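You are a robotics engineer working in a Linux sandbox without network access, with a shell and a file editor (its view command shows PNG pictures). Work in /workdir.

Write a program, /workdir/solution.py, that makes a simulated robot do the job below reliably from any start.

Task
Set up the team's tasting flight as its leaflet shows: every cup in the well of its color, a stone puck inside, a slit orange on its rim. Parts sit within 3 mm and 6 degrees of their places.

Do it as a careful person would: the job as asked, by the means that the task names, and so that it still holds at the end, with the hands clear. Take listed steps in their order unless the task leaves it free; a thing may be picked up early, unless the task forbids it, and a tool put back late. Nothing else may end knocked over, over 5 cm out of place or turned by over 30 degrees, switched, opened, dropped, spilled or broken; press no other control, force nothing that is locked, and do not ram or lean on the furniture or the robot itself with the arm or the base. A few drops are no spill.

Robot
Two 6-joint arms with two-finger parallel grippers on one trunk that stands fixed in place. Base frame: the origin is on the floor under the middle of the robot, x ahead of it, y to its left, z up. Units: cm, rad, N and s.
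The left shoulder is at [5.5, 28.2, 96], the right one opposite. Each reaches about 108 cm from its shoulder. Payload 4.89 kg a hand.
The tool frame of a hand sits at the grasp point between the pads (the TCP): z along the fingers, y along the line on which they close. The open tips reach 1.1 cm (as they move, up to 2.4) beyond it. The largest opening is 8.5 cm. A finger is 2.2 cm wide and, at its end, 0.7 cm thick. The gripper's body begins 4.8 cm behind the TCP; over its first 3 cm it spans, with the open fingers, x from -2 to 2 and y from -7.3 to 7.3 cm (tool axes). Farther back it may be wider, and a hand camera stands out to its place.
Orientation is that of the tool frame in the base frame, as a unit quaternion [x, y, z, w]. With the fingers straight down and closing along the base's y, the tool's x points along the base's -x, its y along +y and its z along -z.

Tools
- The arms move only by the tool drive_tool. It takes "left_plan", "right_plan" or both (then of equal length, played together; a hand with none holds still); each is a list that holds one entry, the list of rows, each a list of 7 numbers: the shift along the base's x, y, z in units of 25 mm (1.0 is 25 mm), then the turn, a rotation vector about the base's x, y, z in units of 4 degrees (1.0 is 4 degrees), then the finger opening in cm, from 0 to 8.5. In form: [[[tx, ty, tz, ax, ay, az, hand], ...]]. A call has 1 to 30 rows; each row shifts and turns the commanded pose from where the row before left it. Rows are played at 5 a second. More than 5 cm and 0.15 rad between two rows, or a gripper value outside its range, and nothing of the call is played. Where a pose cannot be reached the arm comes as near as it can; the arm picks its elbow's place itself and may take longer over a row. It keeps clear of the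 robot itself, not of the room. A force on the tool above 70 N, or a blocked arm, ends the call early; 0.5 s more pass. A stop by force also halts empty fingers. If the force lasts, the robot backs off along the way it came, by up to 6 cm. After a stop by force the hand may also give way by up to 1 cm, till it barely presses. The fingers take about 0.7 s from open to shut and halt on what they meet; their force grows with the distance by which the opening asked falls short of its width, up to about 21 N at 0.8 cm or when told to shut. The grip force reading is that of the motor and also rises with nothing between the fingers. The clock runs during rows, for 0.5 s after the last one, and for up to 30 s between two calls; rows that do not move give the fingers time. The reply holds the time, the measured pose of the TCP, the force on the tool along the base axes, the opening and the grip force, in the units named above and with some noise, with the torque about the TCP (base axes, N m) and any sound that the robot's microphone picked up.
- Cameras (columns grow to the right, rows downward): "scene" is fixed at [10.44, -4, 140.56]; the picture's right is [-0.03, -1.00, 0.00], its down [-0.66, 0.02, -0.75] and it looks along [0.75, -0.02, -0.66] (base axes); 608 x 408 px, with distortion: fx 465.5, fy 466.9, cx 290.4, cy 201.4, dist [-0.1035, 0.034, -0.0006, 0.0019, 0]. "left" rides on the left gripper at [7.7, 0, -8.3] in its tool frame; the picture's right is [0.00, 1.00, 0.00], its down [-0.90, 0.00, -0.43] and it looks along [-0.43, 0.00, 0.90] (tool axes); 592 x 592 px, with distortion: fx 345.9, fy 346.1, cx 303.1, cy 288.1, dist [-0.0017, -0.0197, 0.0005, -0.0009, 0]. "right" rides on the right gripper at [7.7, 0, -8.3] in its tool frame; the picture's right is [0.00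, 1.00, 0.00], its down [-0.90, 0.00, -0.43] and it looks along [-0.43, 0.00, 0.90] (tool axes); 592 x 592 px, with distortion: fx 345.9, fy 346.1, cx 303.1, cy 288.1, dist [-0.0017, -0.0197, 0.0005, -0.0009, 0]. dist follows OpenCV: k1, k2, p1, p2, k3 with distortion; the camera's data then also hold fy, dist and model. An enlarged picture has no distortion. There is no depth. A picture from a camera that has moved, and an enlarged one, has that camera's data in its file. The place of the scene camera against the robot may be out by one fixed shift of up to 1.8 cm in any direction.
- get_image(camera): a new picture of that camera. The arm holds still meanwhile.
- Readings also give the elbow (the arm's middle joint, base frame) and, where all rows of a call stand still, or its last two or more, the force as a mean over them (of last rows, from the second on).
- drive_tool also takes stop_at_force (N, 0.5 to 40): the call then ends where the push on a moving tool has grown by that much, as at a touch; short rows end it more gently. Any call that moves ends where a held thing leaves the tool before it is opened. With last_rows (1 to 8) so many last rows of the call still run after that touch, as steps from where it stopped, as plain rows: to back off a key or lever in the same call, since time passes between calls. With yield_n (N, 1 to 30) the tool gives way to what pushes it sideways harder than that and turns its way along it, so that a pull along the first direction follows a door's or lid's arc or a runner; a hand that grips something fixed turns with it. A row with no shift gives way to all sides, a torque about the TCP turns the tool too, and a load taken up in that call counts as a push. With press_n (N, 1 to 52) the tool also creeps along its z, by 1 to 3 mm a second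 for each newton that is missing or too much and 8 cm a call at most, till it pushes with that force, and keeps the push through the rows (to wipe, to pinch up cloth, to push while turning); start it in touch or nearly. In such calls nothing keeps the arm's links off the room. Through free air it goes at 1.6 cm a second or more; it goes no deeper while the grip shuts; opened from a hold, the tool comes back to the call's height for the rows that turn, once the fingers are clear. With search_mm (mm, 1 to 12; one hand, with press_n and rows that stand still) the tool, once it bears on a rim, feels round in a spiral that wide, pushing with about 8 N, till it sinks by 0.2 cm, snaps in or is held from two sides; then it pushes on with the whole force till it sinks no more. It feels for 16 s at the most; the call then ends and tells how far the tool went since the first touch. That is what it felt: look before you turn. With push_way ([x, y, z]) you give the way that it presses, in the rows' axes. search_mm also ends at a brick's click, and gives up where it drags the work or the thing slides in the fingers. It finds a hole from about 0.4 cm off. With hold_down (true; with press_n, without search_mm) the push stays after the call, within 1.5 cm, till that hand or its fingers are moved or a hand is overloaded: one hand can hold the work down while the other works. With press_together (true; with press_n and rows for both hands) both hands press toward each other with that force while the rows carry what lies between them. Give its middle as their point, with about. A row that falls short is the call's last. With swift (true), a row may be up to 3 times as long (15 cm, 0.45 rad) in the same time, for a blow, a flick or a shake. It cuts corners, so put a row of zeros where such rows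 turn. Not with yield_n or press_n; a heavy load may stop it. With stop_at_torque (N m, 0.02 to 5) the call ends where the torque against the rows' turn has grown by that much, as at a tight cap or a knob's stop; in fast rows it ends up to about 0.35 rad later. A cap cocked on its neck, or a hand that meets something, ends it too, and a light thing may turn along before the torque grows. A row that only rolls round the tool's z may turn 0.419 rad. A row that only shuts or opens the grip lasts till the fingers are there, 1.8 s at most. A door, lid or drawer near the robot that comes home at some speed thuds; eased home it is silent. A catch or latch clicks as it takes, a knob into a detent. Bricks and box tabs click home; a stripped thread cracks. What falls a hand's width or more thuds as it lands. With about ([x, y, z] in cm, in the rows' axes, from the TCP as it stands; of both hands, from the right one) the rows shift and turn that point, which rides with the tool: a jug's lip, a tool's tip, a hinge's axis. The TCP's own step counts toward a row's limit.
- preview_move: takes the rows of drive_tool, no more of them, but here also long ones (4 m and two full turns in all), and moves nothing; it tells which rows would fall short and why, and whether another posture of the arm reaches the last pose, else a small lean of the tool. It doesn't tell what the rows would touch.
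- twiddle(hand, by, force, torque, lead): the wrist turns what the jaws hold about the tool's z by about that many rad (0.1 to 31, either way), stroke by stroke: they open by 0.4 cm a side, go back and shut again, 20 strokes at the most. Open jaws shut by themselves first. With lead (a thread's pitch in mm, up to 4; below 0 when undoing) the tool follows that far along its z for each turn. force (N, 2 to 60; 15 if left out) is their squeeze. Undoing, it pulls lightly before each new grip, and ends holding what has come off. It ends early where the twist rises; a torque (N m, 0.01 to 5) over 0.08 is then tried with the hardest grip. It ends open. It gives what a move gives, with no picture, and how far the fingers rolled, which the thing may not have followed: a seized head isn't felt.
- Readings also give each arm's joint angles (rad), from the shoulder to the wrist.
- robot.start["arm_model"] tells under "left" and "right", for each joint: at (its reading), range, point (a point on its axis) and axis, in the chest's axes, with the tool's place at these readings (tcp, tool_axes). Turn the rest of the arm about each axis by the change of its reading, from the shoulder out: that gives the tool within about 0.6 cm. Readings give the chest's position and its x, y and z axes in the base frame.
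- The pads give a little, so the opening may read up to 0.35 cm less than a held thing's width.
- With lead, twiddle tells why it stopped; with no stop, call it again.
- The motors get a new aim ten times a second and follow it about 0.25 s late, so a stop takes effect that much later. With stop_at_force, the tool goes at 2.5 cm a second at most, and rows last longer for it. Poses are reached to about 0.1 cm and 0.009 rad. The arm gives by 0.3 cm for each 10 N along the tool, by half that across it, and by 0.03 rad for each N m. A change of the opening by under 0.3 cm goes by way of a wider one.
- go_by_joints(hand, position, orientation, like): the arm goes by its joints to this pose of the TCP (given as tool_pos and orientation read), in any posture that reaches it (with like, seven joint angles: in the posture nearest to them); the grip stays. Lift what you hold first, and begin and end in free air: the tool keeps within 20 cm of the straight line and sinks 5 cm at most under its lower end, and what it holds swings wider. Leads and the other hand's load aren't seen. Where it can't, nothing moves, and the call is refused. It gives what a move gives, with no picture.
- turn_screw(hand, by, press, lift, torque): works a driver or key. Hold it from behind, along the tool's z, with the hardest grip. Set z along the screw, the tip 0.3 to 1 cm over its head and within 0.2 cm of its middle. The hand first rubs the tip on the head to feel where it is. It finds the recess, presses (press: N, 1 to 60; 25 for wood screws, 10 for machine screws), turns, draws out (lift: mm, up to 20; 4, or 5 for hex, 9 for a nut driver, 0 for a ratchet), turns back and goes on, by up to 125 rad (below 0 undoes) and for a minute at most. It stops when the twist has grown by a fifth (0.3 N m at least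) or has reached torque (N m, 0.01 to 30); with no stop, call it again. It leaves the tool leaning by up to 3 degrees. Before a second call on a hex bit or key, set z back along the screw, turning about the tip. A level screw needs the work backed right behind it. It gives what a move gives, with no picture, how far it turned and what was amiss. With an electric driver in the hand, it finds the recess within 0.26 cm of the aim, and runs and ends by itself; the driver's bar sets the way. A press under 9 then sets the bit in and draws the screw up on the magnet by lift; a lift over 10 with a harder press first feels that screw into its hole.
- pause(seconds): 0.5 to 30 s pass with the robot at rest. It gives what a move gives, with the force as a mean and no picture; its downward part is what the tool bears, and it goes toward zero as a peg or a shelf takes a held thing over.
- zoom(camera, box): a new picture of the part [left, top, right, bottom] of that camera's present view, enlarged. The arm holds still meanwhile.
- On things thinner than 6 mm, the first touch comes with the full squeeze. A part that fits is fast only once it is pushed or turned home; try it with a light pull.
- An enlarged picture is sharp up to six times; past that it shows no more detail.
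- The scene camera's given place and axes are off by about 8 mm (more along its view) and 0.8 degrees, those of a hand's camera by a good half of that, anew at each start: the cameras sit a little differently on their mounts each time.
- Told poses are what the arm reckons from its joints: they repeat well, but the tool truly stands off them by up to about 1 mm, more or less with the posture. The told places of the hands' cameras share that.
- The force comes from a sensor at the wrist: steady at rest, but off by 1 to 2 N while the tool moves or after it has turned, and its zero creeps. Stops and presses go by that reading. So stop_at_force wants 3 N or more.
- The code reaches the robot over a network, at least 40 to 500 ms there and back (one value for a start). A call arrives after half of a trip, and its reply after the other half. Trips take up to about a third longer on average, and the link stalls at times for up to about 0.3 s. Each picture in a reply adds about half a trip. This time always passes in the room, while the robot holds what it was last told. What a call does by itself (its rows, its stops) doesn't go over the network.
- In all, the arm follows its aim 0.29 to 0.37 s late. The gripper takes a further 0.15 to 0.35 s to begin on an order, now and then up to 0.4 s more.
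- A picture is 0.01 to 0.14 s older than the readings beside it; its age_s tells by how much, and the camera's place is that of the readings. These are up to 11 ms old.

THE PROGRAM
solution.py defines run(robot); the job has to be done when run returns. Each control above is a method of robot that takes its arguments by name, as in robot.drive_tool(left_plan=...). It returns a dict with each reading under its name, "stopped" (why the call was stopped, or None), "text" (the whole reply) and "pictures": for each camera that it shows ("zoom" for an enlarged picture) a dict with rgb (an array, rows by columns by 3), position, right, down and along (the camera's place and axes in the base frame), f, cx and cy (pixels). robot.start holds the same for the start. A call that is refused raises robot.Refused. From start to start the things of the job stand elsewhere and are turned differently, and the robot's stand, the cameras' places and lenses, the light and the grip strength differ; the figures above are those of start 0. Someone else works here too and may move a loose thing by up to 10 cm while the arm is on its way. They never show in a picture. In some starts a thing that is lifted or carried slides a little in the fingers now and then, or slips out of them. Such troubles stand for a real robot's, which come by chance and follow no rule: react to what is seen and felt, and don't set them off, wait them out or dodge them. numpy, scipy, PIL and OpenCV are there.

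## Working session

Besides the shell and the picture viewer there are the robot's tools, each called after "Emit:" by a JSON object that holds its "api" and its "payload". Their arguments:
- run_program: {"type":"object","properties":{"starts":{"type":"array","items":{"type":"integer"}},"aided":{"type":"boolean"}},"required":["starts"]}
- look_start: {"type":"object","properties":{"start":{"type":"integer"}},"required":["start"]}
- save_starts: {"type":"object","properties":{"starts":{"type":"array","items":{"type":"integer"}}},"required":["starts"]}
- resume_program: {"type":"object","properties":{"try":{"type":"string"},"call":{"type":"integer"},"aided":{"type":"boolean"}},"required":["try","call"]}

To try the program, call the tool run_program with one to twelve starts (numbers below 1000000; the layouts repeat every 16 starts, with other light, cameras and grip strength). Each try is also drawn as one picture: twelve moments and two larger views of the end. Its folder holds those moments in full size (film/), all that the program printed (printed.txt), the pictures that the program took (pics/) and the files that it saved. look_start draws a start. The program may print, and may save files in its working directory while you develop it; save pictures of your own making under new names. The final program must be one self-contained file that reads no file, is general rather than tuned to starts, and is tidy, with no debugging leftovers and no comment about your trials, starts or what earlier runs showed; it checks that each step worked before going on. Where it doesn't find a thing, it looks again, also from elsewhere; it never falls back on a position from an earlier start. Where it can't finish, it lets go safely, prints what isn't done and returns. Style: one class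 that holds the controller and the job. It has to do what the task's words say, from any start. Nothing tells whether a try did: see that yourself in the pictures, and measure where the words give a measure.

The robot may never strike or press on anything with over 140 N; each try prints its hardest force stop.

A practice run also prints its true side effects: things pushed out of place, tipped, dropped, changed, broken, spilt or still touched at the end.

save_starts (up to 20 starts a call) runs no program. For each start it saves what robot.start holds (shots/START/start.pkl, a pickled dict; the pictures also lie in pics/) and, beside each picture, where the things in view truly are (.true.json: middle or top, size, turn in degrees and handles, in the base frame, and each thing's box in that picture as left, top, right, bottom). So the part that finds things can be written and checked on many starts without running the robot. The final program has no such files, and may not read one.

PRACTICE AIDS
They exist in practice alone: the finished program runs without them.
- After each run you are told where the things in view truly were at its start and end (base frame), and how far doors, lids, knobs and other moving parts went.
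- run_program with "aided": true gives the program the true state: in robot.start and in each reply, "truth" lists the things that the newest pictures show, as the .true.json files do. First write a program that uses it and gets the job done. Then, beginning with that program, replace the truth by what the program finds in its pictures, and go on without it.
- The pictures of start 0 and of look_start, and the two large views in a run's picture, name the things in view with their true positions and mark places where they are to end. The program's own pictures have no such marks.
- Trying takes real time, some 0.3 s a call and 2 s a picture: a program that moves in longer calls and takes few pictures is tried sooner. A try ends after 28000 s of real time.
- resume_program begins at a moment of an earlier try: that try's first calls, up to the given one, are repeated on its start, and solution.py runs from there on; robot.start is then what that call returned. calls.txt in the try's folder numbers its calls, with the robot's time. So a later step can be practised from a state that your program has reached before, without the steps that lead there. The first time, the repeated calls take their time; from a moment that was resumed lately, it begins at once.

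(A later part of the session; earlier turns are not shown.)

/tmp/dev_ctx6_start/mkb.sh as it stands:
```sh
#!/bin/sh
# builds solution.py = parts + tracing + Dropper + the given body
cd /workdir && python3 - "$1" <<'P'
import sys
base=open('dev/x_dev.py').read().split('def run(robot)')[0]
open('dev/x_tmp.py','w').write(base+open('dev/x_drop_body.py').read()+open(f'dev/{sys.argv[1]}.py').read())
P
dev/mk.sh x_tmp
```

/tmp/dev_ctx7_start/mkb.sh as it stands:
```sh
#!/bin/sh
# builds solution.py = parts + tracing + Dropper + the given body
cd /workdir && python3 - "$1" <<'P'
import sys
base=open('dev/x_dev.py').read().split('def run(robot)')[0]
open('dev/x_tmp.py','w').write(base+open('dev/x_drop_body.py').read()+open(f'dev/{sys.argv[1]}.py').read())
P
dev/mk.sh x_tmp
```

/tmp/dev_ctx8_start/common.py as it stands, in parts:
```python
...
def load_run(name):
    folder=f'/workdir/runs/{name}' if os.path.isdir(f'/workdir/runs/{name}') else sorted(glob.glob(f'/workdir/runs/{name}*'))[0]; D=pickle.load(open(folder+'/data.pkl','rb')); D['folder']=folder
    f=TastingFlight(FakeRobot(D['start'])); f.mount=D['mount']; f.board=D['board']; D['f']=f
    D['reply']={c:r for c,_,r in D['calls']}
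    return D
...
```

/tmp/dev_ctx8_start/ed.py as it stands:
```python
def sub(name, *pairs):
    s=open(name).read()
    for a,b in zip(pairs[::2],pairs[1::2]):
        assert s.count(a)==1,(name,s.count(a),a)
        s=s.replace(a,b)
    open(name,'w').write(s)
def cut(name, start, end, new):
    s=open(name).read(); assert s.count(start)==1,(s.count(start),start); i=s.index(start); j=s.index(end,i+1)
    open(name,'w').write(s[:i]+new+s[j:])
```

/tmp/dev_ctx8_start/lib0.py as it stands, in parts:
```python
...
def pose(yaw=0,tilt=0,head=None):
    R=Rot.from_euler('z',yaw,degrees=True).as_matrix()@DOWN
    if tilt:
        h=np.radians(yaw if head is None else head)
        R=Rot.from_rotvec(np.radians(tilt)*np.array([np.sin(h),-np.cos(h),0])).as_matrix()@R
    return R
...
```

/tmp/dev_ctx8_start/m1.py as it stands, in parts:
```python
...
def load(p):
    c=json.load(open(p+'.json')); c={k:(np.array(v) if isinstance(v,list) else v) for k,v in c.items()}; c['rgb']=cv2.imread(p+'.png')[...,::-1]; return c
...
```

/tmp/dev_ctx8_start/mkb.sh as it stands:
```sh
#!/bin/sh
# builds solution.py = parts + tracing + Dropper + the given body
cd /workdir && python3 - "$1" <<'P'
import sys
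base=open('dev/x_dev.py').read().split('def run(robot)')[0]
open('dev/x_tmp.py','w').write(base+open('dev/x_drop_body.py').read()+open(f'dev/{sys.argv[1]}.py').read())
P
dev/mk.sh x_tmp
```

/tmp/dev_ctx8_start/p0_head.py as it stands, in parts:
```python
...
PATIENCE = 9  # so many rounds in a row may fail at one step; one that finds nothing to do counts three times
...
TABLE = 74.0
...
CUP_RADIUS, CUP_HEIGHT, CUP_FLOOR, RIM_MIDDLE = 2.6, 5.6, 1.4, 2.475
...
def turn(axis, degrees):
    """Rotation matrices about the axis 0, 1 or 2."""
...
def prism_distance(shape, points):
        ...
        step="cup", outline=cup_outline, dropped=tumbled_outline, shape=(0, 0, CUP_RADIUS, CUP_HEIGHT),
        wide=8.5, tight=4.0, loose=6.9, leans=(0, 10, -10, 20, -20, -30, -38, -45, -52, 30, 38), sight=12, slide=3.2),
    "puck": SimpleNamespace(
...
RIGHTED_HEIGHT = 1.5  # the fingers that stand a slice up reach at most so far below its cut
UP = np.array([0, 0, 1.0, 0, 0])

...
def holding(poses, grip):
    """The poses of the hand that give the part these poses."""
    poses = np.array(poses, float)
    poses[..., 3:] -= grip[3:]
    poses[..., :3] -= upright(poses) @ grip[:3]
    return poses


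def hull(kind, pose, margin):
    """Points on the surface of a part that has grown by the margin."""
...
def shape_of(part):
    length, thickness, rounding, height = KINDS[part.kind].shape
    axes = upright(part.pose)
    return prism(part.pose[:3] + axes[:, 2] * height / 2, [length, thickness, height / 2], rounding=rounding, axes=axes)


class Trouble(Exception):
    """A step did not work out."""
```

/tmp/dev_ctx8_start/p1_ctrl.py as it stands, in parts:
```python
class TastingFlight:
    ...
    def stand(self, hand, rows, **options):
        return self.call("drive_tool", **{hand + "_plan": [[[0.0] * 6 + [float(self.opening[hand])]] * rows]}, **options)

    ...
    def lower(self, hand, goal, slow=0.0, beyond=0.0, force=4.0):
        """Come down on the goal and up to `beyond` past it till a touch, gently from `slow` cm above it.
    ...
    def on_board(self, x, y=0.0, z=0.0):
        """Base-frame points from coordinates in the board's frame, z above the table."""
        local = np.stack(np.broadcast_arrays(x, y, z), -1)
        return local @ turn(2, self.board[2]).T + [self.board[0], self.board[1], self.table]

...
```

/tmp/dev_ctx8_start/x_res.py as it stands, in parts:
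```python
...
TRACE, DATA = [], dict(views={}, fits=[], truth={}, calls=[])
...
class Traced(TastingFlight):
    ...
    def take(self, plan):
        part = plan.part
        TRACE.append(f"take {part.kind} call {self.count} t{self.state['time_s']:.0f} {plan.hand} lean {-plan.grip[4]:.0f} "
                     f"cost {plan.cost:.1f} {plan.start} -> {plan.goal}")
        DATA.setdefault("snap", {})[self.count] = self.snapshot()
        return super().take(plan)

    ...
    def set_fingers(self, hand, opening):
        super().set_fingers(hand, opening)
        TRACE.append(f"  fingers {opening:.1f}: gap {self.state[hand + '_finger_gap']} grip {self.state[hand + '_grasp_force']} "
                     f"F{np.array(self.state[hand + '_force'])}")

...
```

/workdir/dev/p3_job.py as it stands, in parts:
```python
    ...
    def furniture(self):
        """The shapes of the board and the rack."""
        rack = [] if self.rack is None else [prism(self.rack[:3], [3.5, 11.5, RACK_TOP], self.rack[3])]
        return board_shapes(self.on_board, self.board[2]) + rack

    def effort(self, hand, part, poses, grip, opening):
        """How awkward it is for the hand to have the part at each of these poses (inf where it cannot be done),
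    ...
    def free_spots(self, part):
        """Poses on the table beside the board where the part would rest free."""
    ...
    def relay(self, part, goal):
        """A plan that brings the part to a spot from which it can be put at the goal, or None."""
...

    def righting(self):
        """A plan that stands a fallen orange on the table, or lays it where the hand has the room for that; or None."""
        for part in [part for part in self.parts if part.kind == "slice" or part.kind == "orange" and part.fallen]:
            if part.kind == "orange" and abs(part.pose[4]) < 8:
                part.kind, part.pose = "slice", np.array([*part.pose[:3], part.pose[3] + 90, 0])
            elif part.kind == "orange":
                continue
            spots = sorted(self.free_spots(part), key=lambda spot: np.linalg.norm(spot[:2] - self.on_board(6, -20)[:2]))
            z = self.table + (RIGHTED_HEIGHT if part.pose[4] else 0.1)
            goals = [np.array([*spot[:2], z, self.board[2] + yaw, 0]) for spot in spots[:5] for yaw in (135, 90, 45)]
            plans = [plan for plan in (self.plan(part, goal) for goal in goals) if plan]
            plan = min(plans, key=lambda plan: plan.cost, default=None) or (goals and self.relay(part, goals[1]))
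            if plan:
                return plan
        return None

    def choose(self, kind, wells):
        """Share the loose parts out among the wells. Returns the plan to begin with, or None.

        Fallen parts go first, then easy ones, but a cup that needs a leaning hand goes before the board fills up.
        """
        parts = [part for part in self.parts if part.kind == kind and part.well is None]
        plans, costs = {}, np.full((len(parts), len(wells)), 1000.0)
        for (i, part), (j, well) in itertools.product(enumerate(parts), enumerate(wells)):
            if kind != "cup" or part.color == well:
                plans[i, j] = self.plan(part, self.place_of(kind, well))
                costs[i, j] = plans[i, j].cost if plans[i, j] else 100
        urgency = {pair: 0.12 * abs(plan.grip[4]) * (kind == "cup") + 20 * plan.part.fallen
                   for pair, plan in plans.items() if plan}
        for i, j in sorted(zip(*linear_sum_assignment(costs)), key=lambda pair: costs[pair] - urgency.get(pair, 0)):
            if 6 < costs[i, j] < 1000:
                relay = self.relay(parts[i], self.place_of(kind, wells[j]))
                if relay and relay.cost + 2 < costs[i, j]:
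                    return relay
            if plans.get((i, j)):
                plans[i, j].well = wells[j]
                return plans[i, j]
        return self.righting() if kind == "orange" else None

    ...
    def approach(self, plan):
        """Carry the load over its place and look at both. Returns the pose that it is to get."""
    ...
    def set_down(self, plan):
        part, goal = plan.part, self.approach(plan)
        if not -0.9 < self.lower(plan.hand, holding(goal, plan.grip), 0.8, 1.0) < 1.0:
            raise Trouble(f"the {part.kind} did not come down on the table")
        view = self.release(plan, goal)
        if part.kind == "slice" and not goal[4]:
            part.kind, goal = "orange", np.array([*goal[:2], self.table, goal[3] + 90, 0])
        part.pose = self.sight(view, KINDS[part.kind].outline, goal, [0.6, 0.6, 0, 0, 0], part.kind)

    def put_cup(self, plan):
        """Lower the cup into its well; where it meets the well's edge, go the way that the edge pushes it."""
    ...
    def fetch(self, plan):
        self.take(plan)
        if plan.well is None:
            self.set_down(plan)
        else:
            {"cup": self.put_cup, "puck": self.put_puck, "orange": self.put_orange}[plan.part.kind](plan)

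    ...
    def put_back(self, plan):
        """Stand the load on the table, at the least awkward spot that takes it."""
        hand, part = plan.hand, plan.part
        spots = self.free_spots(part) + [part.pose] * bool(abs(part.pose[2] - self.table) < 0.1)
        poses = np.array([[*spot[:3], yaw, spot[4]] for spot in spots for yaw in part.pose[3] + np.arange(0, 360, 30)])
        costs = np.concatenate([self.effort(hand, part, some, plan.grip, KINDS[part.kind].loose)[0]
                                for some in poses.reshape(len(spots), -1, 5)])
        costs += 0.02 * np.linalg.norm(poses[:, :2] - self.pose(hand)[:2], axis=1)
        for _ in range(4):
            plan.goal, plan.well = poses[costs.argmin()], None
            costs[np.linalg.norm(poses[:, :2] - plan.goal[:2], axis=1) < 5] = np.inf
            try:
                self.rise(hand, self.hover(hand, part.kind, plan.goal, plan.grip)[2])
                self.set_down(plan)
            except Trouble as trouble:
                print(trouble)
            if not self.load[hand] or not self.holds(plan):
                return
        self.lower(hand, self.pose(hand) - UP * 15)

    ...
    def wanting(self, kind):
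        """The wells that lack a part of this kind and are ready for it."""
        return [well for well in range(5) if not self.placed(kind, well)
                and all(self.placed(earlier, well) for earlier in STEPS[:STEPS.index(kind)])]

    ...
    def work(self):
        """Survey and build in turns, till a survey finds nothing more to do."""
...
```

```bash
cd /workdir; cat dev/x_res.py | tail -60; cat dev/ed.py; grep -n "fallen\|shove\|TROUBLE" runs/029_start133/trace.txt runs/029_start135/trace.txt | cut -c1-200 | head -30
```

```text
    def snapshot(self):
        return pickle.dumps({k: getattr(self, k) for k in ("mount", "board", "rack", "leaflet", "parts")})

    def zoom_leaflet(self):
        for hand in HANDS:
            self.park(hand)
        scene = self.look("scene")
        axes = turn(2, self.board[2] + self.leaflet[2]) @ turn(0, -LEAFLET_LEAN)
        corners = self.on_board(*self.leaflet[:2]) + np.array([[x, 0, z] for x in (5, 22) for z in (1, 11)]) @ axes.T
        px = project(scene, corners)
        box = [int(v) for v in (*np.maximum(px.min(0), 0), *np.minimum(px.max(0), [607, 407]))]
        try:
            zoom = self.call("zoom", camera="scene", box=box)["pictures"]["zoom"]
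            DATA["views"][self.count] = dict(camera="zoom", picture={k: v for k, v in zoom.items() if k != "rgb"})
            DATA["leaflet_zoom"] = (zoom, corners)
        except Exception as e:
            TRACE.append(f"zoom failed {e}")

    def set_fingers(self, hand, opening):
        super().set_fingers(hand, opening)
        TRACE.append(f"  fingers {opening:.1f}: gap {self.state[hand + '_finger_gap']} grip {self.state[hand + '_grasp_force']} "
                     f"F{np.array(self.state[hand + '_force'])}")

    def survey(self):
        first = self.board is None
        DATA.setdefault("snap", {})[self.count] = self.snapshot()
        TRACE.append(f"survey call {self.count} t{self.state['time_s']:.0f}")
        super().survey()
        if first and ZOOM:
            self.zoom_leaflet()
        TRACE.append(f"survey done call {self.count} board {self.board} " + " ".join(p.kind[0] + str("" if p.well is None else p.well) for p in self.parts))



import base64
SAVED = pickle.loads(base64.b64decode("gASV/yIAAAAAAAB9lCiMBXN0YXJ0lH2UKIwHc3RvcHBlZJROjAR0ZXh0lFi7AgAAdGltZV9zOiAwLjAKbGVmdF90b29sX3BvczogWzUxLjI5LCAyMi42OCwgMTA2LjQxXQpsZWZ0X29yaWVudGF0aW9uOiBbMC4wLCAxLjAsIDAuMCwgMC4wMDFdCmxlZnRfZm9yY2U6IFswLjAsIDAuMCwgMC4wXQpsZWZ0X2Z0X3RvcnF1ZTogWzAuMCwgMC4wLCAwLjBdCmxlZnRfZmluZ2VyX2dhcDogOC41MwpsZWZ0X2dyYXNwX2ZvcmNlOiAwLjEKbGVmdF9qb2ludCBhbmdsZXM6IFswLjEyNywgLTAuMDI0LCAwLjAsIDEuNzk4LCAxLjc3MywgMS41NzEsIDAuMTI5XQpsZWZ0X2VsYm93OiBbNC45MiwgNDEuNCwgMTM4LjUxXQpyaWdodF90b29sX3BvczogWzYwLjM0LCAtMjguODksIDEwNy41OV0KcmlnaHRfb3JpZW50YXRpb246IFswLjAsIDEuMCwgMC4wLCAwLjBdCnJpZ2h0X2ZvcmNlOiBbMC4wLCAwLjAsIDAuMF0KcmlnaHRfZnRfdG9ycXVlOiBbMC4wLCAwLjAsIDAuMF0KcmlnaHRfZmluZ2VyX2dhcDogOC41MwpyaWdodF9ncmFzcF9mb3JjZTogMC4xCnJpZ2h0X2pvaW50IGFuZ2xlczogWy0wLjAwNSwgMC4xMzMsIDAuMCwgMS42MDIsIDEuNzM1LCAxLjU3MSwgLTAuMDA1XQpyaWdodF9lbGJvdzogWzExLjYxLCAtNDEuMzEsIDEzOC4wOF0KY2hlc3QgcG9zaXRpb246IFstMC4wMiwgLTAuMDIsIDk1Ljk5XQpjaGVzdCBheGVzOiBbWzEuMCwgLTAuMDAwMiwgMC4wXSwgWzAuMDAwMiwgMS4wLCAwLjBdLCBbMC4wLCAwLjAsIDEuMF1dlIwGdGltZV9zlEcAAAAAAAAAAIwNbGVmdF90b29sX3Bvc5RdlChHQEmlHrhR64VHQDauFHrhR65HQFqaPXCj1wpljBBsZWZ0X29yaWVudGF0aW9ulF2UKEcAAAAAAAAAAEc/8AAAAAAAAEcAAAAAAAAAAEc/UGJN0vGp/GWMCmxlZnRfZm9yY2WUXZQoRwAAAAAAAAAARwAAAAAAAAAARwAAAAAAAAAAZYwObGVmdF9mdF90b3JxdWWUXZQoRwAAAAAAAAAARwAAAAAAAAAARwAAAAAAAAAAZYwPbGVmdF9maW5nZXJfZ2FwlEdAIQ9cKPXCj4wQbGVmdF9ncmFzcF9mb3JjZZRHP7mZmZmZmZqMEWxlZnRfam9pbnQgY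W5nbGVzlF2UKEc/wEGJN0vGqEe/mJN0vGp++kcAAAAAAAAAAEc//MSbpeNT+Ec//F41P3ztkUc/+SLQ5WBBiUc/wIMSbpeNUGWMCmxlZnRfZWxib3eUXZQoR0ATrhR64UeuR0BEszMzMzMzR0BhUFHrhR64ZYwOcmlnaHRfdG9vbF9wb3OUXZQoR0BOK4UeuFHsR8A849cKPXCkR0Ba5cKPXCj2ZYwRcmlnaHRfb3JpZW50YXRpb26UXZQoRwAAAAAAAAAARz/wAAAAAAAARwAAAAAAAAAARwAAAAAAAAAAZYwLcmlnaHRfZm9yY2WUXZQoRwAAAAAAAAAARwAAAAAAAAAARwAAAAAAAAAAZYwPcmlnaHRfZnRfdG9ycXVllF2UKEcAAAAAAAAAAEcAAAAAAAAAAEcAAAAAAAAAAGWMEHJpZ2h0X2Zpbmdlcl9nYXCUR0AhD1wo9cKPjBFyaWdodF9ncmFzcF9mb3JjZZRHP7mZmZmZmZqMEnJpZ2h0X2pvaW50IGFuZ2xlc5RdlChHv3R64UeuFHtHP8EGJN0vGqBHAAAAAAAAAABHP/mhysCDEm9HP/vCj1wo9cNHP/ki0OVgQYlHv3R64UeuFHtljAtyaWdodF9lbGJvd5RdlChHQCc4UeuFHrhHwESnrhR64UhHQGFCj1wo9cNljA5jaGVzdCBwb3NpdGlvbpRdlChHv5R64UeuFHtHv5R64UeuFHtHQFf/XCj1wo9ljApjaGVzdCBheGVzlF2UKF2UKEc/8AAAAAAAAEe/Kjbi6xxDLUcAAAAAAAAAAGVdlChHPyo24uscQy1HP/AAAAAAAABHAAAAAAAAAABlXZQoRwAAAAAAAAAARwAAAAAAAAAARz/wAAAAAAAAZWWMCHBpY3R1cmVzlH2UKIwFc2NlbmWUfZQojAhwb3NpdGlvbpSMFm51bXB5Ll9jb3JlLm11bHRpYXJyYXmUjAxfcmVjb25zdHJ1Y3SUk5SMBW51bXB5lIwHbmRhcnJheZSTlEsAhZRDAWKUh5RSlChLAUsDhZRoMowFZHR5cGWUk5SMAmY4lImIh5RSlChLA4wBPJROTk5K/////0r/////SwB0lGKJQxg9CtejcL0kQClcj8L16DJAUrgehetJYkCUdJRijAVyaWdodJRoMWg0SwCFlGg2h5RSlChLAUsDhZRoPolDGOauJeSDnt2/ke18PzVe7L8AAAAAAAAAAJR0lGKMBGRvd26UaDFoNEsAhZRoNoeUUpQoSwFLA4WUaD6JQxgijnVxGw3kv+VhodY079Q/whcmUwWj5r+UdJRijAVhbG9uZ5RoMWg0SwCFlGg2h5RSlChLAUsDhZRoPolDGIxK6gQ0EeQ/MnctIR/01L91ApoIG57mv5R0lGKMAWaUR0B5OzMzMzMzjAJjeJRHQHImZmZmZmaMAmN5lEdAaSzMzMzMzYwCZnmUR0B5TmZmZmZmjARkaXN0lGgxaDRLAIWUaDaHlFKUKEsBSwWFlGg+iUMo5dAi2/l+ur+cxCCwcmihP2EyVTAqqUO/xY8xdy0hXz8AAAAAAAAAAJR0lGKMBW1vZGVslIwGcmFkaWFslIwFYWdlX3OURz+WhysCDEm6dYwFcmlnaHSUfZQojAhwb3NpdGlvbpRoMWg0SwCFlGg2h5RSlChLAUsDhZRoPolDGAAAAAAAQEpAcT0K16PwPMBSuB6F6/FcQJR0lGKMBXJpZ2h0lGgxaDRLAIWUaDaHlFKUKEsBSwOFlGg+iUMYkst/SL99TT8AAAAAAADwP2EyVTAqqVM/lHSUYowEZG93bpRoMWg0SwCFlGg2h5RSlChLAUsDhZRoPolDGOF6FK5H4ew/lPYGX5hMVb+neccpOpLbP5R0lGKMBWFsb25nlGgxaDRLAIWUaDaHlFKUKEsBSwOFlGg+iUMYp3nHKTqS2z9hMlUwKqlDP+F6FK5H4ey/lHSUYmhYR0B1nmZmZmZmjAJjeJRHQHLxmZmZmZqMAmN5lEdAcgGZmZmZmowCZnmUR0B1oZmZmZmajARkaXN0lGgxaDRLAIWUaDaHlFKUKEsBSwWFlGg+iUMoXwfOGVHaW7+xv+yePCyUv/yp8dJNYkA/kst/SL99Tb8AAAAAAAAAAJR0lGKMBW1vZGVslIwGcmFkaWFslIwFYWdlX3OURz+gYk3S8an8dYwEbGVmdJR9lCiMCHBvc2l0aW9ulGgxaDRLAIWUaDaHlFKUKEsBSwOFlGg+iUMYMzMzMzPTRUDsUbgehas2QK5H4XoUrlxAlHSUYowFcmlnaHSUaDFoNEsAhZRoNoeUUpQoSwFLA4WUaD6JQxgtQxzr4jY6vwAAAAAAAPA/x7q4jQbwRj+UdJRijARkb3dulGgxaDRLAIWUaDaHlFKUK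EsBSwOFlGg+iUMYHcnlP6Tf7D8AAAAAAAAAAC/dJAaBlds/lHSUYowFYWxvbmeUaDFoNEsAhZRoNoeUUpQoSwFLA4WUaD6JQxgv3SQGgZXbP5LLf0i/fU0/HcnlP6Tf7L+UdJRiaFhHQHWeZmZmZmaMAmN4lEdAcvGZmZmZmowCY3mUR0ByAZmZmZmajAJmeZRHQHWhmZmZmZqMBGRpc3SUaDFoNEsAhZRoNoeUUpQoSwFLBYWUaD6JQyhfB84ZUdpbv7G/7J48LJS//Knx0k1iQD+Sy39Iv31NvwAAAAAAAAAAlHSUYowFbW9kZWyUjAZyYWRpYWyUjAVhZ2Vfc5RHP6aHKwIMSbp1dYwJYXJtX21vZGVslH2UKGiRfZQojAJhdJRdlChHP8BO+IuXeFdHv5lf7aZhKDlHAAAAAAAAAABHP/zExZdOZb9HP/xi1iONo8JHP/kh/y5I6KdHP8BxYJVsDW9ljAVyYW5nZZRdlChdlChHwAe8ifQKKHhHQAe8ifQKKHhlXZQoR7/6h2nsLORlRz//RrzoUzsQZV2UKEcAAAAAAAAAAEcAAAAAAAAAAGVdlChHP6HfuTibUgBHQAbmEoOQQtllXZQoR7/ybkOqebuuR0ATDxqfvnbJZV2UKEfAB7yJ9AooeEdAB7yJ9AooeGVdlChHwAhvRJEpiJBHQAhvRJEpiJBlZYwFcG9pbnSUXZQoXZQoR0AYAAAAAAAAR0BFAAAAAAAARwAAAAAAAAAAZV2UKEdAEQAAAAAAAEdAPE9cKPXCj0cAAAAAAAAAAGVdlChHQBEAAAAAAABHQDxPXCj1wo9HAAAAAAAAAABlXZQoR0ATcKPXCj1xR0BEuFHrhR64R0BFPrhR64UfZV2UKEdARXmZmZmZmkdAQkeuFHrhSEdAQU4UeuFHrmVdlChHQESrhR64UexHQDf1wo9cKPZHQEFOFHrhR65lXZQoR0BJoUeuFHrhR0A2sKPXCj1xR0A4nrhR64UfZWWMBGF4aXOUXZQoXZQoRwAAAAAAAAAARwAAAAAAAAAAR7/wAAAAAAAAZV2UKEc/wETQE6kqMEc/772lEZzgdkcAAAAAAAAAAGVdlChHAAAAAAAAAABHAAAAAAAAAABHAAAAAAAAAABlXZQoRz/ARNATqSowRz/vvaURnOB2RwAAAAAAAAAAZV2UKEe/wETQE6kqMEe/772lEZzgdkcAAAAAAAAAAGVdlChHP++9pRGc4HZHv8BE0BOpKjBHP019v0h/y5JlXZQoR79Nfb9If8uSRz8qNuLrHEMtRz/wAAAAAAAAZWWMBnNsaWRlc5RdlCiJiYmJiYmJZYwDdGNwlF2UKEdASaPXCj1wpEdANrCj1wo9cUdAJNHrhR64UmWMCXRvb2xfYXhlc5RdlChdlChHv/AAAAAAAABHv1BiTdLxqfxHv019v0h/y5JlXZQoR79QYk3S8an8Rz/wAAAAAAAAR78qNuLrHEMtZV2UKEc/TX2/SH/Lkke/Kjbi6xxDLUe/8AAAAAAAAGVldWhmfZQoaL9dlChHv3V2icoYvWZHP8DjvNNahYhHAAAAAAAAAABHP/mhN/OMVDdHP/vAjY7JW/9HP/khQm/nGKhHv3NKyv9tMwllaMFdlChdlChHwAe8ifQKKHhHQAe8ifQKKHhlXZQoR7/6h2nsLORlRz//RrzoUzsQZV2UKEcAAAAAAAAAAEcAAAAAAAAAAGVdlChHP6HfuTibUgBHQAbmEoOQQtllXZQoR7/ybkOqebuuR0ATDxqfvnbJZV2UKEfAB7yJ9AooeEdAB7yJ9AooeGVdlChHwAhvRJEpiJBHQAhvRJEpiJBlZWjKXZQoXZQoR0AYAAAAAAAAR8BFAAAAAAAARwAAAAAAAAAAZV2UKEdAGEeuFHrhSEfAPDMzMzMzM0cAAAAAAAAAAGVdlChHQBhHrhR64UhHwDwzMzMzMzNHAAAAAAAAAABlXZQoR0AnLhR64UeuR8BEqj1wo9cKR0BFEKPXCj1xZV2UKEdASSKPXCj1w0fARMPXCj1wpEdAQeKPXCj1w2VdlChHQEkrhR64UexHwDzUeuFHrhRHQEHij1wo9cNlXZQoR0BOLMzMzMzNR8A84UeuFHrhR0A5x64UeuFIZWVo012UKF2UKEcAAAAAAAAAAEcAAAAAAAAAAEc/8AAAAAAAAGVdlChHP3W1c+qzZ6FHP/AAAAAAAABHAAAAAAAAAABlXZQoRwAAAAAAAAAARwAAAAAAAAAARwAAAAAAAAAAZV2UKEc/dbVz6rNnoUc/8AAAAAAAAEcAAAAAAAAAAGVdlChHv3W1c+qzZ6FHv/AAAAAAAABHAAAAAAAAAABlXZQoR7/wAAAAAAAARz91tXPqs2ehR79G8AaNuLrHZV2UK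Ec/RvAGjbi6x0c/Kjbi6xxDLUe/8AAAAAAAAGVlaNxdlCiJiYmJiYmJZWjeXZQoR0BOLhR64UeuR8A84UeuFHrhR0AnI9cKPXCkZWjgXZQoXZQoR7/wAAAAAAAARz9DqSowVTJhR79G8AaNuLrHZV2UKEc/Q6kqMFUyYUc/8AAAAAAAAEc/Kjbi6xxDLWVdlChHP0bwBo24usdHPyo24uscQy1Hv/AAAAAAAABlZXV1dYwFc3RhdGWUfZQojAdzdG9wcGVklE6MBHRleHSUjAV0YWtlbpSMBnRpbWVfc5RHQIA0AAAAAACMDWxlZnRfdG9vbF9wb3OUXZQoR0BHA9cKPXCkR0BIA9cKPXCkR0BcAo9cKPXDZYwQbGVmdF9vcmllbnRhdGlvbpRdlChHv8ul41P3ztlHP+87ZFocrAhHAAAAAAAAAABHv2BiTdLxqfxljApsZWZ0X2ZvcmNllF2UKEe/4zMzMzMzM0e/+AAAAAAAAEc/+zMzMzMzM2WMDmxlZnRfZnRfdG9ycXVllF2UKEc/xHrhR64Ue0e/seuFHrhR7Ee/uZmZmZmZmmWMD2xlZnRfZmluZ2VyX2dhcJRHQCEPXCj1wo+MEGxlZnRfZ3Jhc3BfZm9yY2WURz+5mZmZmZmajBFsZWZ0X2pvaW50IGFuZ2xlc5RdlChHv98rAgxJul5Hv9Cj1wo9cKRHAAAAAAAAAABHP/2ZmZmZmZpHP/lkWhysCDFHP/ki0OVgQYlHv6qfvnbItDlljApsZWZ0X2VsYm93lF2UKEfACmZmZmZmZkdAQieuFHrhSEdAYSKPXCj1w2WMDnJpZ2h0X3Rvb2xfcG9zlF2UKEdAVHHrhR64UkfAMlwo9cKPXEdAVPR64UeuFGWMEXJpZ2h0X29yaWVudGF0aW9ulF2UKEe/xkWhysCDEkc/74UeuFHrhUc/UGJN0vGp/Ee/YGJN0vGp/GWMC3JpZ2h0X2ZvcmNllF2UKEe/2ZmZmZmZmke/uZmZmZmZmke/uZmZmZmZmmWMD3JpZ2h0X2Z0X3RvcnF1ZZRdlChHP4R64UeuFHtHv664UeuFHrhHP4R64UeuFHtljBByaWdodF9maW5nZXJfZ2FwlEcAAAAAAAAAAIwRcmlnaHRfZ3Jhc3BfZm9yY2WUR0A2mZmZmZmajBJyaWdodF9qb2ludCBhbmdsZXOUXZQoRz/BBiTdLxqgRz/rpeNT987ZRwAAAAAAAAAARz/x0vGp++dtRz//lYEGJN0vRz/5Gp++dsi0R7/LpeNT987ZZYwLcmlnaHRfZWxib3eUXZQoR0BDAAAAAAAAR8BCgAAAAAAAR0Be5cKPXCj2ZYwubGVmdCBqb2ludHMgYWxsb3cgYSB0dXJuIGFib3V0IHRoZSB0b29sJ3MgeiBvZpRdlChHQAe8an752yNHwAe8an752yNljA5jaGVzdCBwb3NpdGlvbpRdlChHv5R64UeuFHtHv5R64UeuFHtHQFf/XCj1wo9ljApjaGVzdCBheGVzlF2UKF2UKEc/8AAAAAAAAEcAAAAAAAAAAEcAAAAAAAAAAGVdlChHAAAAAAAAAABHP/AAAAAAAABHAAAAAAAAAABlXZQoRwAAAAAAAAAARwAAAAAAAAAARz/wAAAAAAAAZWWML3JpZ2h0IGpvaW50cyBhbGxvdyBhIHR1cm4gYWJvdXQgdGhlIHRvb2wncyB6IG9mlF2UKEdACSLQ5WBBiUfABlgQYk3S8mWMBXRha2VulIwAlIwtNi42MyB0aW1lczsgaXQgaGFzIGFuIGYsIGN4IGFuZCBjeSBvZiBpdHMgb3dulGozAQAAjA9sZWZ0X21lYW4gZm9yY2WUXZQoR7//1wo9cKPXR7/xcKPXCj1xRz/6ZmZmZmZmZYwQcmlnaHRfbWVhbiBmb3JjZZRdlChHv8HrhR64UexHv/xR64UeuFJHP/hR64UeuFJljB5zdG9wcGVkIGluIHJvdyAzMCAocmlnaHQgaGFuZCmUjIJ0aGUgZm9yY2Ugb24gdGhlIHRvb2wgY2hhbmdlZCBieSBhcyBtdWNoIGFzIHdhcyBhc2tlZDsgdGhlIGNvbW1hbmRlZCBwb3NlIG5vdyBsaWVzIG9uIHRoZSByb3cncyBsaW5lLCBhcyBmYXIgYWxvbmcgYXMgdGhlIHRvb2wgZ290lIwdc3RvcHBlZCBpbiByb3cgMjkgKGxlZnQgaGFuZCmUjIJ0aGUgZm9yY2Ugb24gdGhlIHRvb2wgY2hhbmdlZCBieSBhcyBtdWNoIGFzIHdhcyBhc2tlZDsgdGhlIGNvbW1hbmRlZCBwb3NlIG5vdyBsaWVzIG9uIHRoZSByb3cncyBsaW5lLCBhcyBmYXIgYWxvbmcgYXMgdGhlIHRvb2wgZ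290lIwdc3RvcHBlZCBpbiByb3cgMTYgKGxlZnQgaGFuZCmUjIJ0aGUgZm9yY2Ugb24gdGhlIHRvb2wgY2hhbmdlZCBieSBhcyBtdWNoIGFzIHdhcyBhc2tlZDsgdGhlIGNvbW1hbmRlZCBwb3NlIG5vdyBsaWVzIG9uIHRoZSByb3cncyBsaW5lLCBhcyBmYXIgYWxvbmcgYXMgdGhlIHRvb2wgZ290lIwec3RvcHBlZCBpbiByb3cgMTcgKHJpZ2h0IGhhbmQplIyCdGhlIGZvcmNlIG9uIHRoZSB0b29sIGNoYW5nZWQgYnkgYXMgbXVjaCBhcyB3YXMgYXNrZWQ7IHRoZSBjb21tYW5kZWQgcG9zZSBub3cgbGllcyBvbiB0aGUgcm93J3MgbGluZSwgYXMgZmFyIGFsb25nIGFzIHRoZSB0b29sIGdvdJSMHXN0b3BwZWQgaW4gcm93IDggKHJpZ2h0IGhhbmQplIyCdGhlIGZvcmNlIG9uIHRoZSB0b29sIGNoYW5nZWQgYnkgYXMgbXVjaCBhcyB3YXMgYXNrZWQ7IHRoZSBjb21tYW5kZWQgcG9zZSBub3cgbGllcyBvbiB0aGUgcm93J3MgbGluZSwgYXMgZmFyIGFsb25nIGFzIHRoZSB0b29sIGdvdJR1jARzbmFwlH2UKIwFbW91bnSUfZQojARsZWZ0lGgxaDRLAIWUaDaHlFKUKEsBSwaFlGg7jAJmOJSJiIeUUpQoSwNoP05OTkr/////Sv////9LAHSUYolDMONDG0z7UqQ/9wSouE5qiL/4OWRFQvDvP1ahW/pQJpK/Lx8m0ysBtz99u+Bk6ajRv5R0lGKMBXJpZ2h0lGgxaDRLAIWUaDaHlFKUKEsBSwaFlGpOAQAAiUMwbugA3W9Cyb+eX3omxc3UP3K1DyE/RNQ/u+Ax64V/wj8jV726RG6rP2LsbZBhYcm/lHSUYowFc2NlbmWUaDFoNEsAhZRoNoeUUpQoSwFLBoWUak4BAACJQzC2pZzDuZ7hv8/EkFiztPw/F7RKelVZ/78tM//KPkjZP5JwbVE/hrY/FQs/cjj9z7+UdJRidYwFYm9hcmSUaDFoNEsAhZRoNoeUUpQoSwFLA4WUak4BAACJQxg8TfofWrNRQPh7PpakQizA56f/LNiERsCUdJRijARyYWNrlGgxaDRLAIWUaDaHlFKUKEsBSwWFlGpOAQAAiUMoLBs/kf+gUkDmRBW+hHNCwAAAAAAAgFJAGVgA0ydbQ0AAAAAAAAAAAJR0lGKMB2xlYWZsZXSUaC+MBnNjYWxhcpSTlGg7jAJmOJSJiIeUUpQoSwNoP05OTkr/////Sv////9LAHSUYkMI4JeZmZmZCUCUhpRSlGpwAQAAanMBAABDCDZmZmZmZjhAlIaUUpRK/P///4eUjAVwYXJ0c5RdlCiMBXR5cGVzlIwPU2ltcGxlTmFtZXNwYWNllJOUKVKUfZQojARraW5klIwDY3VwlIwEcG9zZZRoMWg0SwCFlGg2h5RSlChLAUsFhZRqTgEAAIlDKM7UDifQb01AQV0RQtcGAsCamZmZmblSQAAAAAAAAAAAAAAAAAAAAACUdJRijAR3ZWxslEsAjAVjb2xvcpSMA3JlZJSMB2NlbnRyZWSUiXViaoABAAApUpR9lChqgwEAAIwEcHVja5RqhQEAAGgxaDRLAIWUaDaHlFKUKEsBSwWFlGpOAQAAiUMoVl2Xr1hyTUANKt4OpNsCwDQzMzMzE1NAAAAAAAAAAAAAAAAAAAAAAJR0lGJqjAEAAEsAao0BAABOao8BAABqcAEAAGg7jAJiMZSJiIeUUpQoSwOMAXyUTk5OSv////9K/////0sAdJRiQwEBlIaUUpR1YmqAAQAAKVKUfZQoaoMBAABqhAEAAGqFAQAAaDFoNEsAhZRoNoeUUpQoSwFLBYWUak4BAACJQyh9hmvEyzdQQKVpYTMtgiDAmpmZmZm5UkAAAAAAAAAAAAAAAAAAAAAAlHSUYmqMAQAASwFqjQEAAIwGeWVsbG93lGqPAQAAiXViaoABAAApUpR9lChqgwEAAGqSAQAAaoUBAABoMWg0SwCFlGg2h5RSlChLAUsFhZRqTgEAAIlDKFpkSaKpQFBAtnpyRD6tIMA0MzMzMxNTQAAAAAAAAAAAAAAAAAAAAACUdJRiaowBAABLAWqNAQAATmqPAQAAaqABAAB1YmqAAQAAKVKUfZQoaoMBAABqhAEAAGqFAQAAaDFoNEsAhZRoNoeUUpQoSwFLBYWUak4BAACJQyiRok91r7NRQPh7PpakYizAmpmZmZm5UkAAAAAAAAAAAAAAAAAAAAAAlHSUYmqMAQAASwJqjQEAAIwFZ3JlZW6Uao8BAACJdWJqgAEAA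ClSlH2UKGqDAQAAaoQBAABqhQEAAGgxaDRLAIWUaDaHlFKUKEsBSwWFlGpOAQAAiUMopr4zJpMuU0DPcTinOAw0wJqZmZmZuVJAAAAAAAAAAAAAAAAAAAAAAJR0lGJqjAEAAEsDao0BAACMBHBpbmuUao8BAACJdWJqgAEAAClSlH2UKGqDAQAAapIBAABqhQEAAGgxaDRLAIWUaDaHlFKUKEsBSwWFlGpOAQAAiUMoQZXfiZhtU0BcZSW3nQY0wDQzMzMzE1NAAAAAAABZV0AAAAAAAAAAAJR0lGJqjAEAAEsDao0BAABOao8BAACJdWJqgAEAAClSlH2UKGqDAQAAaoQBAABqhQEAAGgxaDRLAIWUaDaHlFKUKEsBSwWFlGpOAQAAiUMoETBtLMynVEBPUPytyRk6wJqZmZmZuVJAAAAAAAAAAAAAAAAAAAAAAJR0lGJqjAEAAEsEao0BAACMBGJsdWWUao8BAACJdWJqgAEAAClSlH2UKGqDAQAAapIBAABqhQEAAGgxaDRLAIWUaDaHlFKUKEsBSwWFlGpOAQAAiUMoAB9cG3unVEBych7Q6/05wDQzMzMzE1NAAAAAAAAAAAAAAAAAAAAAAJR0lGJqjAEAAEsEao0BAABOao8BAABqoAEAAHViaoABAAApUpR9lChqgwEAAGqSAQAAaoUBAABoMWg0SwCFlGg2h5RSlChLAUsFhZRqTgEAAIlDKLxJp9utKVBAPqnSc/JaOMAAAAAAAIBSQAAAAAAAAAAAAAAAAAAAAACUdJRiaowBAABOao0BAABOao8BAACJdWJqgAEAAClSlH2UKGqDAQAAjAZvcmFuZ2WUaoUBAABoMWg0SwCFlGg2h5RSlChLAUsFhZRqTgEAAIlDKAhCXSTi8FFAvLq4CA68QMAAAAAAAKBSQBlYANMnW0NAAAAAAAAAAACUdJRiaowBAABOao0BAABOao8BAACJdWJldXUu"))

def restore(cls, robot):
    flight = cls(SimpleNamespace(start=SAVED["start"]))
    flight.robot = robot
    flight.state.update(SAVED["state"]); flight.state.update(robot.start)
    flight.__dict__.update(SAVED["snap"])
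    flight.aim = {hand: flight.reading(hand) for hand in HANDS}
    flight.opening = {hand: min(round(flight.state[hand + "_finger_gap"], 1), OPEN) for hand in HANDS}
    return flight

def finish(flight):
    open("trace.txt", "w").write("\n".join(TRACE) + "\n")
    DATA.update(mount=flight.mount, board=flight.board, start=SAVED["start"])
    pickle.dump(DATA, open("data.pkl", "wb"))

def run(robot):
    f = restore(Traced, robot)
    try:
        puck = f.placed("puck", 3)
        f.centre_puck(puck, f.close_up(3))
    except Exception:
        print(traceback.format_exc()[-300:])
    print("\n".join(t for t in TRACE if "fit" not in t))
    finish(f)
def sub(name, *pairs):
    s=open(name).read()
    for a,b in zip(pairs[::2],pairs[1::2]):
        assert s.count(a)==1,(name,s.count(a),a)
        s=s.replace(a,b)
    open(name,'w').write(s)
def cut(name, start, end, new):
    s=open(name).read(); assert s.count(start)==1,(s.count(start),start); i=s.index(start); j=s.index(end,i+1)
    open(name,'w').write(s[:i]+new+s[j:])
runs/029_start133/trace.txt:30:  TROUBLE the right hand did not arrive (the held thing left the tool)
runs/029_start133/trace.txt:86:  fallen [79.71 -9.25 74.  ] [(0.54, 'cup', array([ 74.53, -10.54,  74.67,  48.2 ,  15.  ])), (0.45, 'cup', array([ 74.06, -10.69,  74.67, 122.11,  15.  ])), (0.43, 'cup
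runs/029_start133/trace.txt:103:  fallen [ 84.86 -12.75  74.  ] [(0.48, 'cup', array([ 74.52, -10.35,  75.3 ,  73.36,  30.  ])), (0.44, 'cup', array([ 74.66, -10.57,  74.67,  -1.64,  15.  ]))]
runs/029_start133/trace.txt:120:  fallen [72.15 -0.01 74.  ] [(0.5, 'cup', array([ 74.82, -10.43,  74.78,  -6.35,  25.  ])), (0.47, 'cup', array([ 74.13, -10.4 ,  74.67, 161.48,  15.  ]))]
runs/029_start133/trace.txt:137:  fallen [ 72.13 -25.47  74.  ] []
runs/029_start133/trace.txt:154:  fallen [ 59.41 -12.73  74.  ] []
runs/029_start133/trace.txt:171:  fallen [ 97.58 -25.49  74.  ] []
runs/029_start133/trace.txt:188:  fallen [ 84.85 -38.21  74.  ] []
runs/029_start133/trace.txt:205:  fallen [59.43 12.72 74.  ] []
runs/029_start133/trace.txt:222:  fallen [46.69  0.01 74.  ] []
runs/029_start133/trace.txt:266:  TROUBLE no cup is found within reach
runs/029_start133/trace.txt:317:  fallen [ 80.16 -16.47  74.  ] [(0.56, 'cup', array([ 74.31, -10.82,  74.67, 236.02,  15.  ])), (0.51, 'cup', array([ 74.62, -10.35,  75.19,  60.68,  42.81])), (0.5, '
runs/029_start133/trace.txt:334:  fallen [79.71 -9.25 74.  ] [(0.54, 'cup', array([ 74.68, -10.39,  74.67,  42.19,  15.  ])), (0.49, 'cup', array([ 74.33, -11.11,  75.03, 261.93,  27.71])), (0.47, 'cu
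runs/029_start133/trace.txt:351:  fallen [ 84.86 -12.74  74.  ] [(0.53, 'cup', array([ 74.64, -10.44,  74.67,  47.66,  15.  ])), (0.49, 'cup', array([ 74.64, -10.66,  74.67,   0.78,  15.  ])), (0.38, 
runs/029_start133/trace.txt:368:  fallen [72.11 -0.04 74.  ] [(0.58, 'cup', array([ 74.16, -10.46,  74.67, 162.89,  15.  ])), (0.49, 'cup', array([ 74.79, -10.39,  74.83,  -3.28,  25.21])), (0.39, 'cu
runs/029_start133/trace.txt:385:  fallen [ 72.16 -25.49  74.  ] []
runs/029_start133/trace.txt:402:  fallen [ 97.62 -25.44  74.  ] []
runs/029_start133/trace.txt:419:  fallen [ 59.41 -12.8   74.  ] []
runs/029_start133/trace.txt:436:  fallen [ 84.92 -38.19  74.  ] []
runs/029_start133/trace.txt:453:  fallen [59.35 12.66 74.  ] []
runs/029_start133/trace.txt:470:  fallen [46.65 -0.1  74.  ] []
runs/029_start133/trace.txt:473:  TROUBLE no cup is found within reach
runs/029_start133/trace.txt:525:  fallen [49.41 -1.37 74.  ] []
runs/029_start133/trace.txt:542:  fallen [ 80.16 -16.47  74.  ] [(0.56, 'cup', array([ 74.29, -10.78,  74.67, 236.88,  15.  ])), (0.52, 'cup', array([ 74.38, -10.67,  74.6 , 241.82,   9.9 ])), (0.5, '
runs/029_start133/trace.txt:559:  fallen [46.66 -0.05 74.  ] []
runs/029_start133/trace.txt:576:  fallen [ 84.86 -12.73  74.  ] [(0.5, 'cup', array([ 74.51, -10.38,  75.3 ,  75.7 ,  30.  ])), (0.49, 'cup', array([ 74.65, -10.63,  74.67,   4.3 ,  15.  ])), (0.34, '
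runs/029_start133/trace.txt:593:  fallen [72.12 -0.02 74.  ] [(0.58, 'cup', array([ 74.17, -10.48,  74.67, 161.8 ,  15.  ])), (0.5, 'cup', array([ 74.79, -10.41,  74.64,  -3.28,  24.06])), (0.41, 'cup
runs/029_start133/trace.txt:610:  fallen [ 72.15 -25.48  74.  ] []
runs/029_start133/trace.txt:627:  fallen [ 59.4  -12.76  74.  ] []
runs/029_start133/trace.txt:644:  fallen [59.37 12.69 74.  ] []
```

```bash
cd /workdir/dev; cat t79.py; python3 - <<'E'
from ed import *
sub('p0_head.py',
'''        wide=8.5, tight=4.0, loose=6.9, leans=(0, 10, -10, 20, -20, -30, -38, -45, -52, 30, 38), sight=12, slide=3.2),''',
'''        wide=8.5, tight=4.0, loose=6.9, sight=12, slide=3.2,
        leans=(0, 10, -10, 20, -20, -30, -38, -45, -52, 30, 38, -60, -72, -85)),''',
'''UP = np.array''','''RIGHTED_LEAN = 25.0  # a cup that is let go on the edge of its foot at this lean settles upright
UP = np.array''')
cut('p3_job.py','    def righting(self):','    def choose(self','''    def righting(self, step):
        """A plan that stands a fallen part on the table, or lays it where the hand has the room for that; or None."""
        for part in [part for part in self.parts if part.fallen or part.kind == "slice"]:
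            if part.kind == step == "orange" and abs(part.pose[4]) < 8:
                part.kind, part.pose = "slice", np.array([*part.pose[:3], part.pose[3] + 90, 0])
            if (step, part.kind) == ("orange", "slice"):
                z, yaws, lean = RIGHTED_HEIGHT if part.pose[4] else 0.1, (135, 90, 45), 0
            elif step == part.kind == "cup":
                z, yaws, lean = CUP_RADIUS * np.sin(np.radians(RIGHTED_LEAN)), range(0, 360, 45), RIGHTED_LEAN
            else:
                continue
            spots = sorted(self.free_spots(part), key=lambda spot: np.linalg.norm(spot[:2] - self.on_board(6, -20)[:2]))
            goals = [np.array([*spot[:2], TABLE + z, self.board[2] + yaw, lean]) for spot in spots[:5] for yaw in yaws]
            plans = [plan for plan in (self.plan(part, goal) for goal in goals) if plan]
            plan = min(plans, key=lambda plan: plan.cost, default=None) or (goals and self.relay(part, goals[1]))
            if plan:
                return plan
        return None

''')
sub('p3_job.py','return self.righting() if kind == "orange" else None','return self.righting(kind)',
'''            part.kind, goal = "orange", np.array([*goal[:2], self.table, goal[3] + 90, 0])
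''','''            part.kind, goal = "orange", np.array([*goal[:2], self.table, goal[3] + 90, 0])
        elif part.kind == "cup":
            goal = np.array([*goal[:2], self.table, 0, 0])
''',
'''        costs = np.concatenate([self.effort(hand, part, some''','''        if plan.well is None:
            poses[:, [2, 4]] = plan.goal[[2, 4]]
        costs = np.concatenate([self.effort(hand, part, some''')
E
cat > t83.py <<'E'
from common import *
import time
D=load_run('030_start139'); f=D['f']
for key in (172,224,276,328,380):
    for k,v in pickle.loads(D['snap'][key]).items(): setattr(f,k,v)
    t=time.time(); p=f.choose('cup',[4])
    print(key,p and (p.hand,p.grip,round(p.cost,1),p.well,p.start,p.goal),round(time.time()-t,1))
E
python3 t83.py
```

```text
from common import *
from multiprocessing import Pool
def triples(D,lo):
    """runs of three consecutive close views that precede a loose fit"""
    seen=[]
    for ids,name,pose,spans,res in D['fits']:
        if name in('loose_outline','slice_outline') and len(ids)==3 and ids not in seen and ids[0]>lo: seen.append(ids)
    return seen
def restore(D,call):
    c=min(k for k in D['snap'] if k>=call) if any(k>=call for k in D['snap']) else max(D['snap'])
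    for a,b in pickle.loads(D['snap'][c]).items(): setattr(D['f'],a,b)
def work(j):
    n,pt,lo=j; D=load_run(f'029_start{n}'); f=D['f']; pt=np.array(pt); out=[]
    T=triples(D,lo)
    def aim(ids):
        p=D['views'][ids[1]]['picture']; a=np.array(p['along']); o=np.array(p['position']); return o+a*(76-o[2])/a[2]
    T=sorted(T,key=lambda ids:np.linalg.norm(aim(ids)[:2]-pt[:2]))
    done=[]
    for ids in T:
        if any(np.linalg.norm(aim(ids)-x)<1 for x in done) or len(done)==1: continue
        done.append(aim(ids)); restore(D,ids[-1]); f.parts=[p for p in f.parts if not p.fallen]
        found=sorted(f.find_fallen('orange',[get_view(D,i) for i in ids],pt+[1,1,0]),key=lambda x:-x[0])
        out.append(f"{n} {ids} off {np.linalg.norm(aim(ids)[:2]-pt[:2]):.0f} "+' '.join(f"{s:.2f}{p.kind[0]}"+(f"*{p.pose}" if np.linalg.norm(middle_of(p)-pt)<1.2 else "") for s,p in found[:4]))
        mine=[p for s,p in found if np.linalg.norm(middle_of(p)-pt)<1.2]
        if mine and len(done)==1:
            p=mine[0]; p.fallen=True; f.parts=[q for q in f.parts if q.kind!='orange' or q.well is not None]+[p]; f.state.update(D['start'])
            plan=f.choose('orange',f.wanting('orange'))
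            if plan: out.append(f"   {p.kind} {plan.hand} grip {-plan.grip[4]:.0f} cost {plan.cost:.1f} well {plan.well} {plan.goal}")
            else:
                def stroke(part,spots,way,force):
                    poses=np.array([[*spot,y,0] for spot in spots for y in range(0,360,10)],float)
                    out.append(f"   shove {way} {min((round(f.effort(h,part,poses,touch_grip(l),0.0)[0].min(),1),h,l) for l in KINDS['puck'].leans for h in HANDS)}")
                f.stroke=stroke; f.shove(p)
    return '\n'.join(out)
if __name__=='__main__':
    for r in Pool(2).map(work,[(114,(75.6,-23.6,77.2),560),(116,(85,-28.7,77.2),205),(120,(86.6,-11.9,75.4),500),(137,(68.7,-10.1,77.2),304)],1): print(r)
172 ('right', array([ 4.28,  0.  , -0.37,  0.  , 85.  ]), np.float64(1.8), None, array([79.22, -5.45, 76.6 , 60.31, 90.  ]), array([ 63.59, -21.18,  75.1 , 279.98,  24.62])) 4.4
224 ('right', array([ 4.28,  0.  , -0.37,  0.  , 85.  ]), np.float64(1.6), None, array([81.08, -2.34, 76.6 , 60.94, 90.  ]), array([ 63.58, -21.18,  75.1 , 279.92,  24.62])) 4.4
276 ('right', array([ 4.28,  0.  , -0.37,  0.  , 85.  ]), np.float64(1.8), None, array([78.95, -5.88, 76.6 , 60.47, 90.  ]), array([ 63.58, -21.19,  75.1 , 279.89,  24.62])) 4.3
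328 ('right', array([ 4.28,  0.  , -0.37,  0.  , 85.  ]), np.float64(1.8), None, array([79.94, -2.02, 76.6 , 60.23, 90.  ]), array([ 63.59, -21.19,  75.1 , 279.81,  24.62])) 4.3
380 ('right', array([ 4.28,  0.  , -0.37,  0.  , 85.  ]), np.float64(2.3), None, array([77.96, -5.5 , 76.6 , 60.47, 90.  ]), array([ 63.59, -21.19,  75.1 , 279.9 ,  24.62])) 4.4
```

```bash
cd /workdir; cat > dev/b_lying.py <<'E'

class Tipper(Traced):
    """Lays each cup on its side once, at a random place."""
    tipped = ()

    def fetch(self, plan):
        part = plan.part
        if part.kind == "cup" and part.color not in self.tipped and plan.well is not None and not part.fallen and len(self.tipped) < 4:
            self.tipped += (part.color,)
            for _ in range(30):
                spot = self.on_board(self.rng.uniform(-22, 22), self.rng.choice([-9, 8, 9, 11, 14]), 3.4)
                shapes = [shape_of(one) for one in self.parts if one is not part] + self.furniture()
                goal = np.array([*spot, self.rng.uniform(0, 360), 78])
                if min(prism_distance(s, hull("cup", goal, 0)).min() for s in shapes) < 0.5:
                    continue
                other = self.plan(part, goal)
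                if other and other.cost < 5:
                    self.take(other)
                    goal = self.approach(other)
                    self.lower(other.hand, holding(goal, other.grip))
                    self.set_fingers(other.hand, 8.0)
                    self.stand(other.hand, 4)
                    self.load[other.hand] = None
                    TRACE.append(f"TIPPED call {self.count}")
                    raise Trouble("tipped")
        super().fetch(plan)

    def survey(self):
        super().survey()
        T = {t["name"]: t for c in sorted(DATA["truth"]) for t in DATA["truth"][c] if "cup" in t["name"]}
        odd = [t for t in T.values() if t["tilt"] > 2]
        TRACE.append("ODD " + "; ".join(f"b{(np.array(t['centre']) - self.on_board(0)) @ turn(2, self.board[2])} y{t['yaw']} t{t['tilt']}" for t in odd))


def run(robot):
    flight = Tipper(robot)
    flight.rng = np.random.default_rng(int(abs(robot.start["pictures"]["scene"]["f"]) * 1000))
    flight.misses.update(puck=PATIENCE, orange=PATIENCE)
    flight.undone = lambda: [f"cup {well}" for well in flight.wanting("cup")]
    try:
        flight.work()
    except Exception:
        print(traceback.format_exc()[-400:]); TRACE.append(traceback.format_exc())
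    print("calls", flight.count, "time", flight.state["time_s"])
    open("trace.txt", "w").write("\n".join(TRACE) + "\n")
    DATA.update(mount=flight.mount, board=flight.board, start=robot.start)
    pickle.dump(DATA, open("data.pkl", "wb"))
E
sh dev/mkb.sh b_lying
```

```text
1834 solution.py
```

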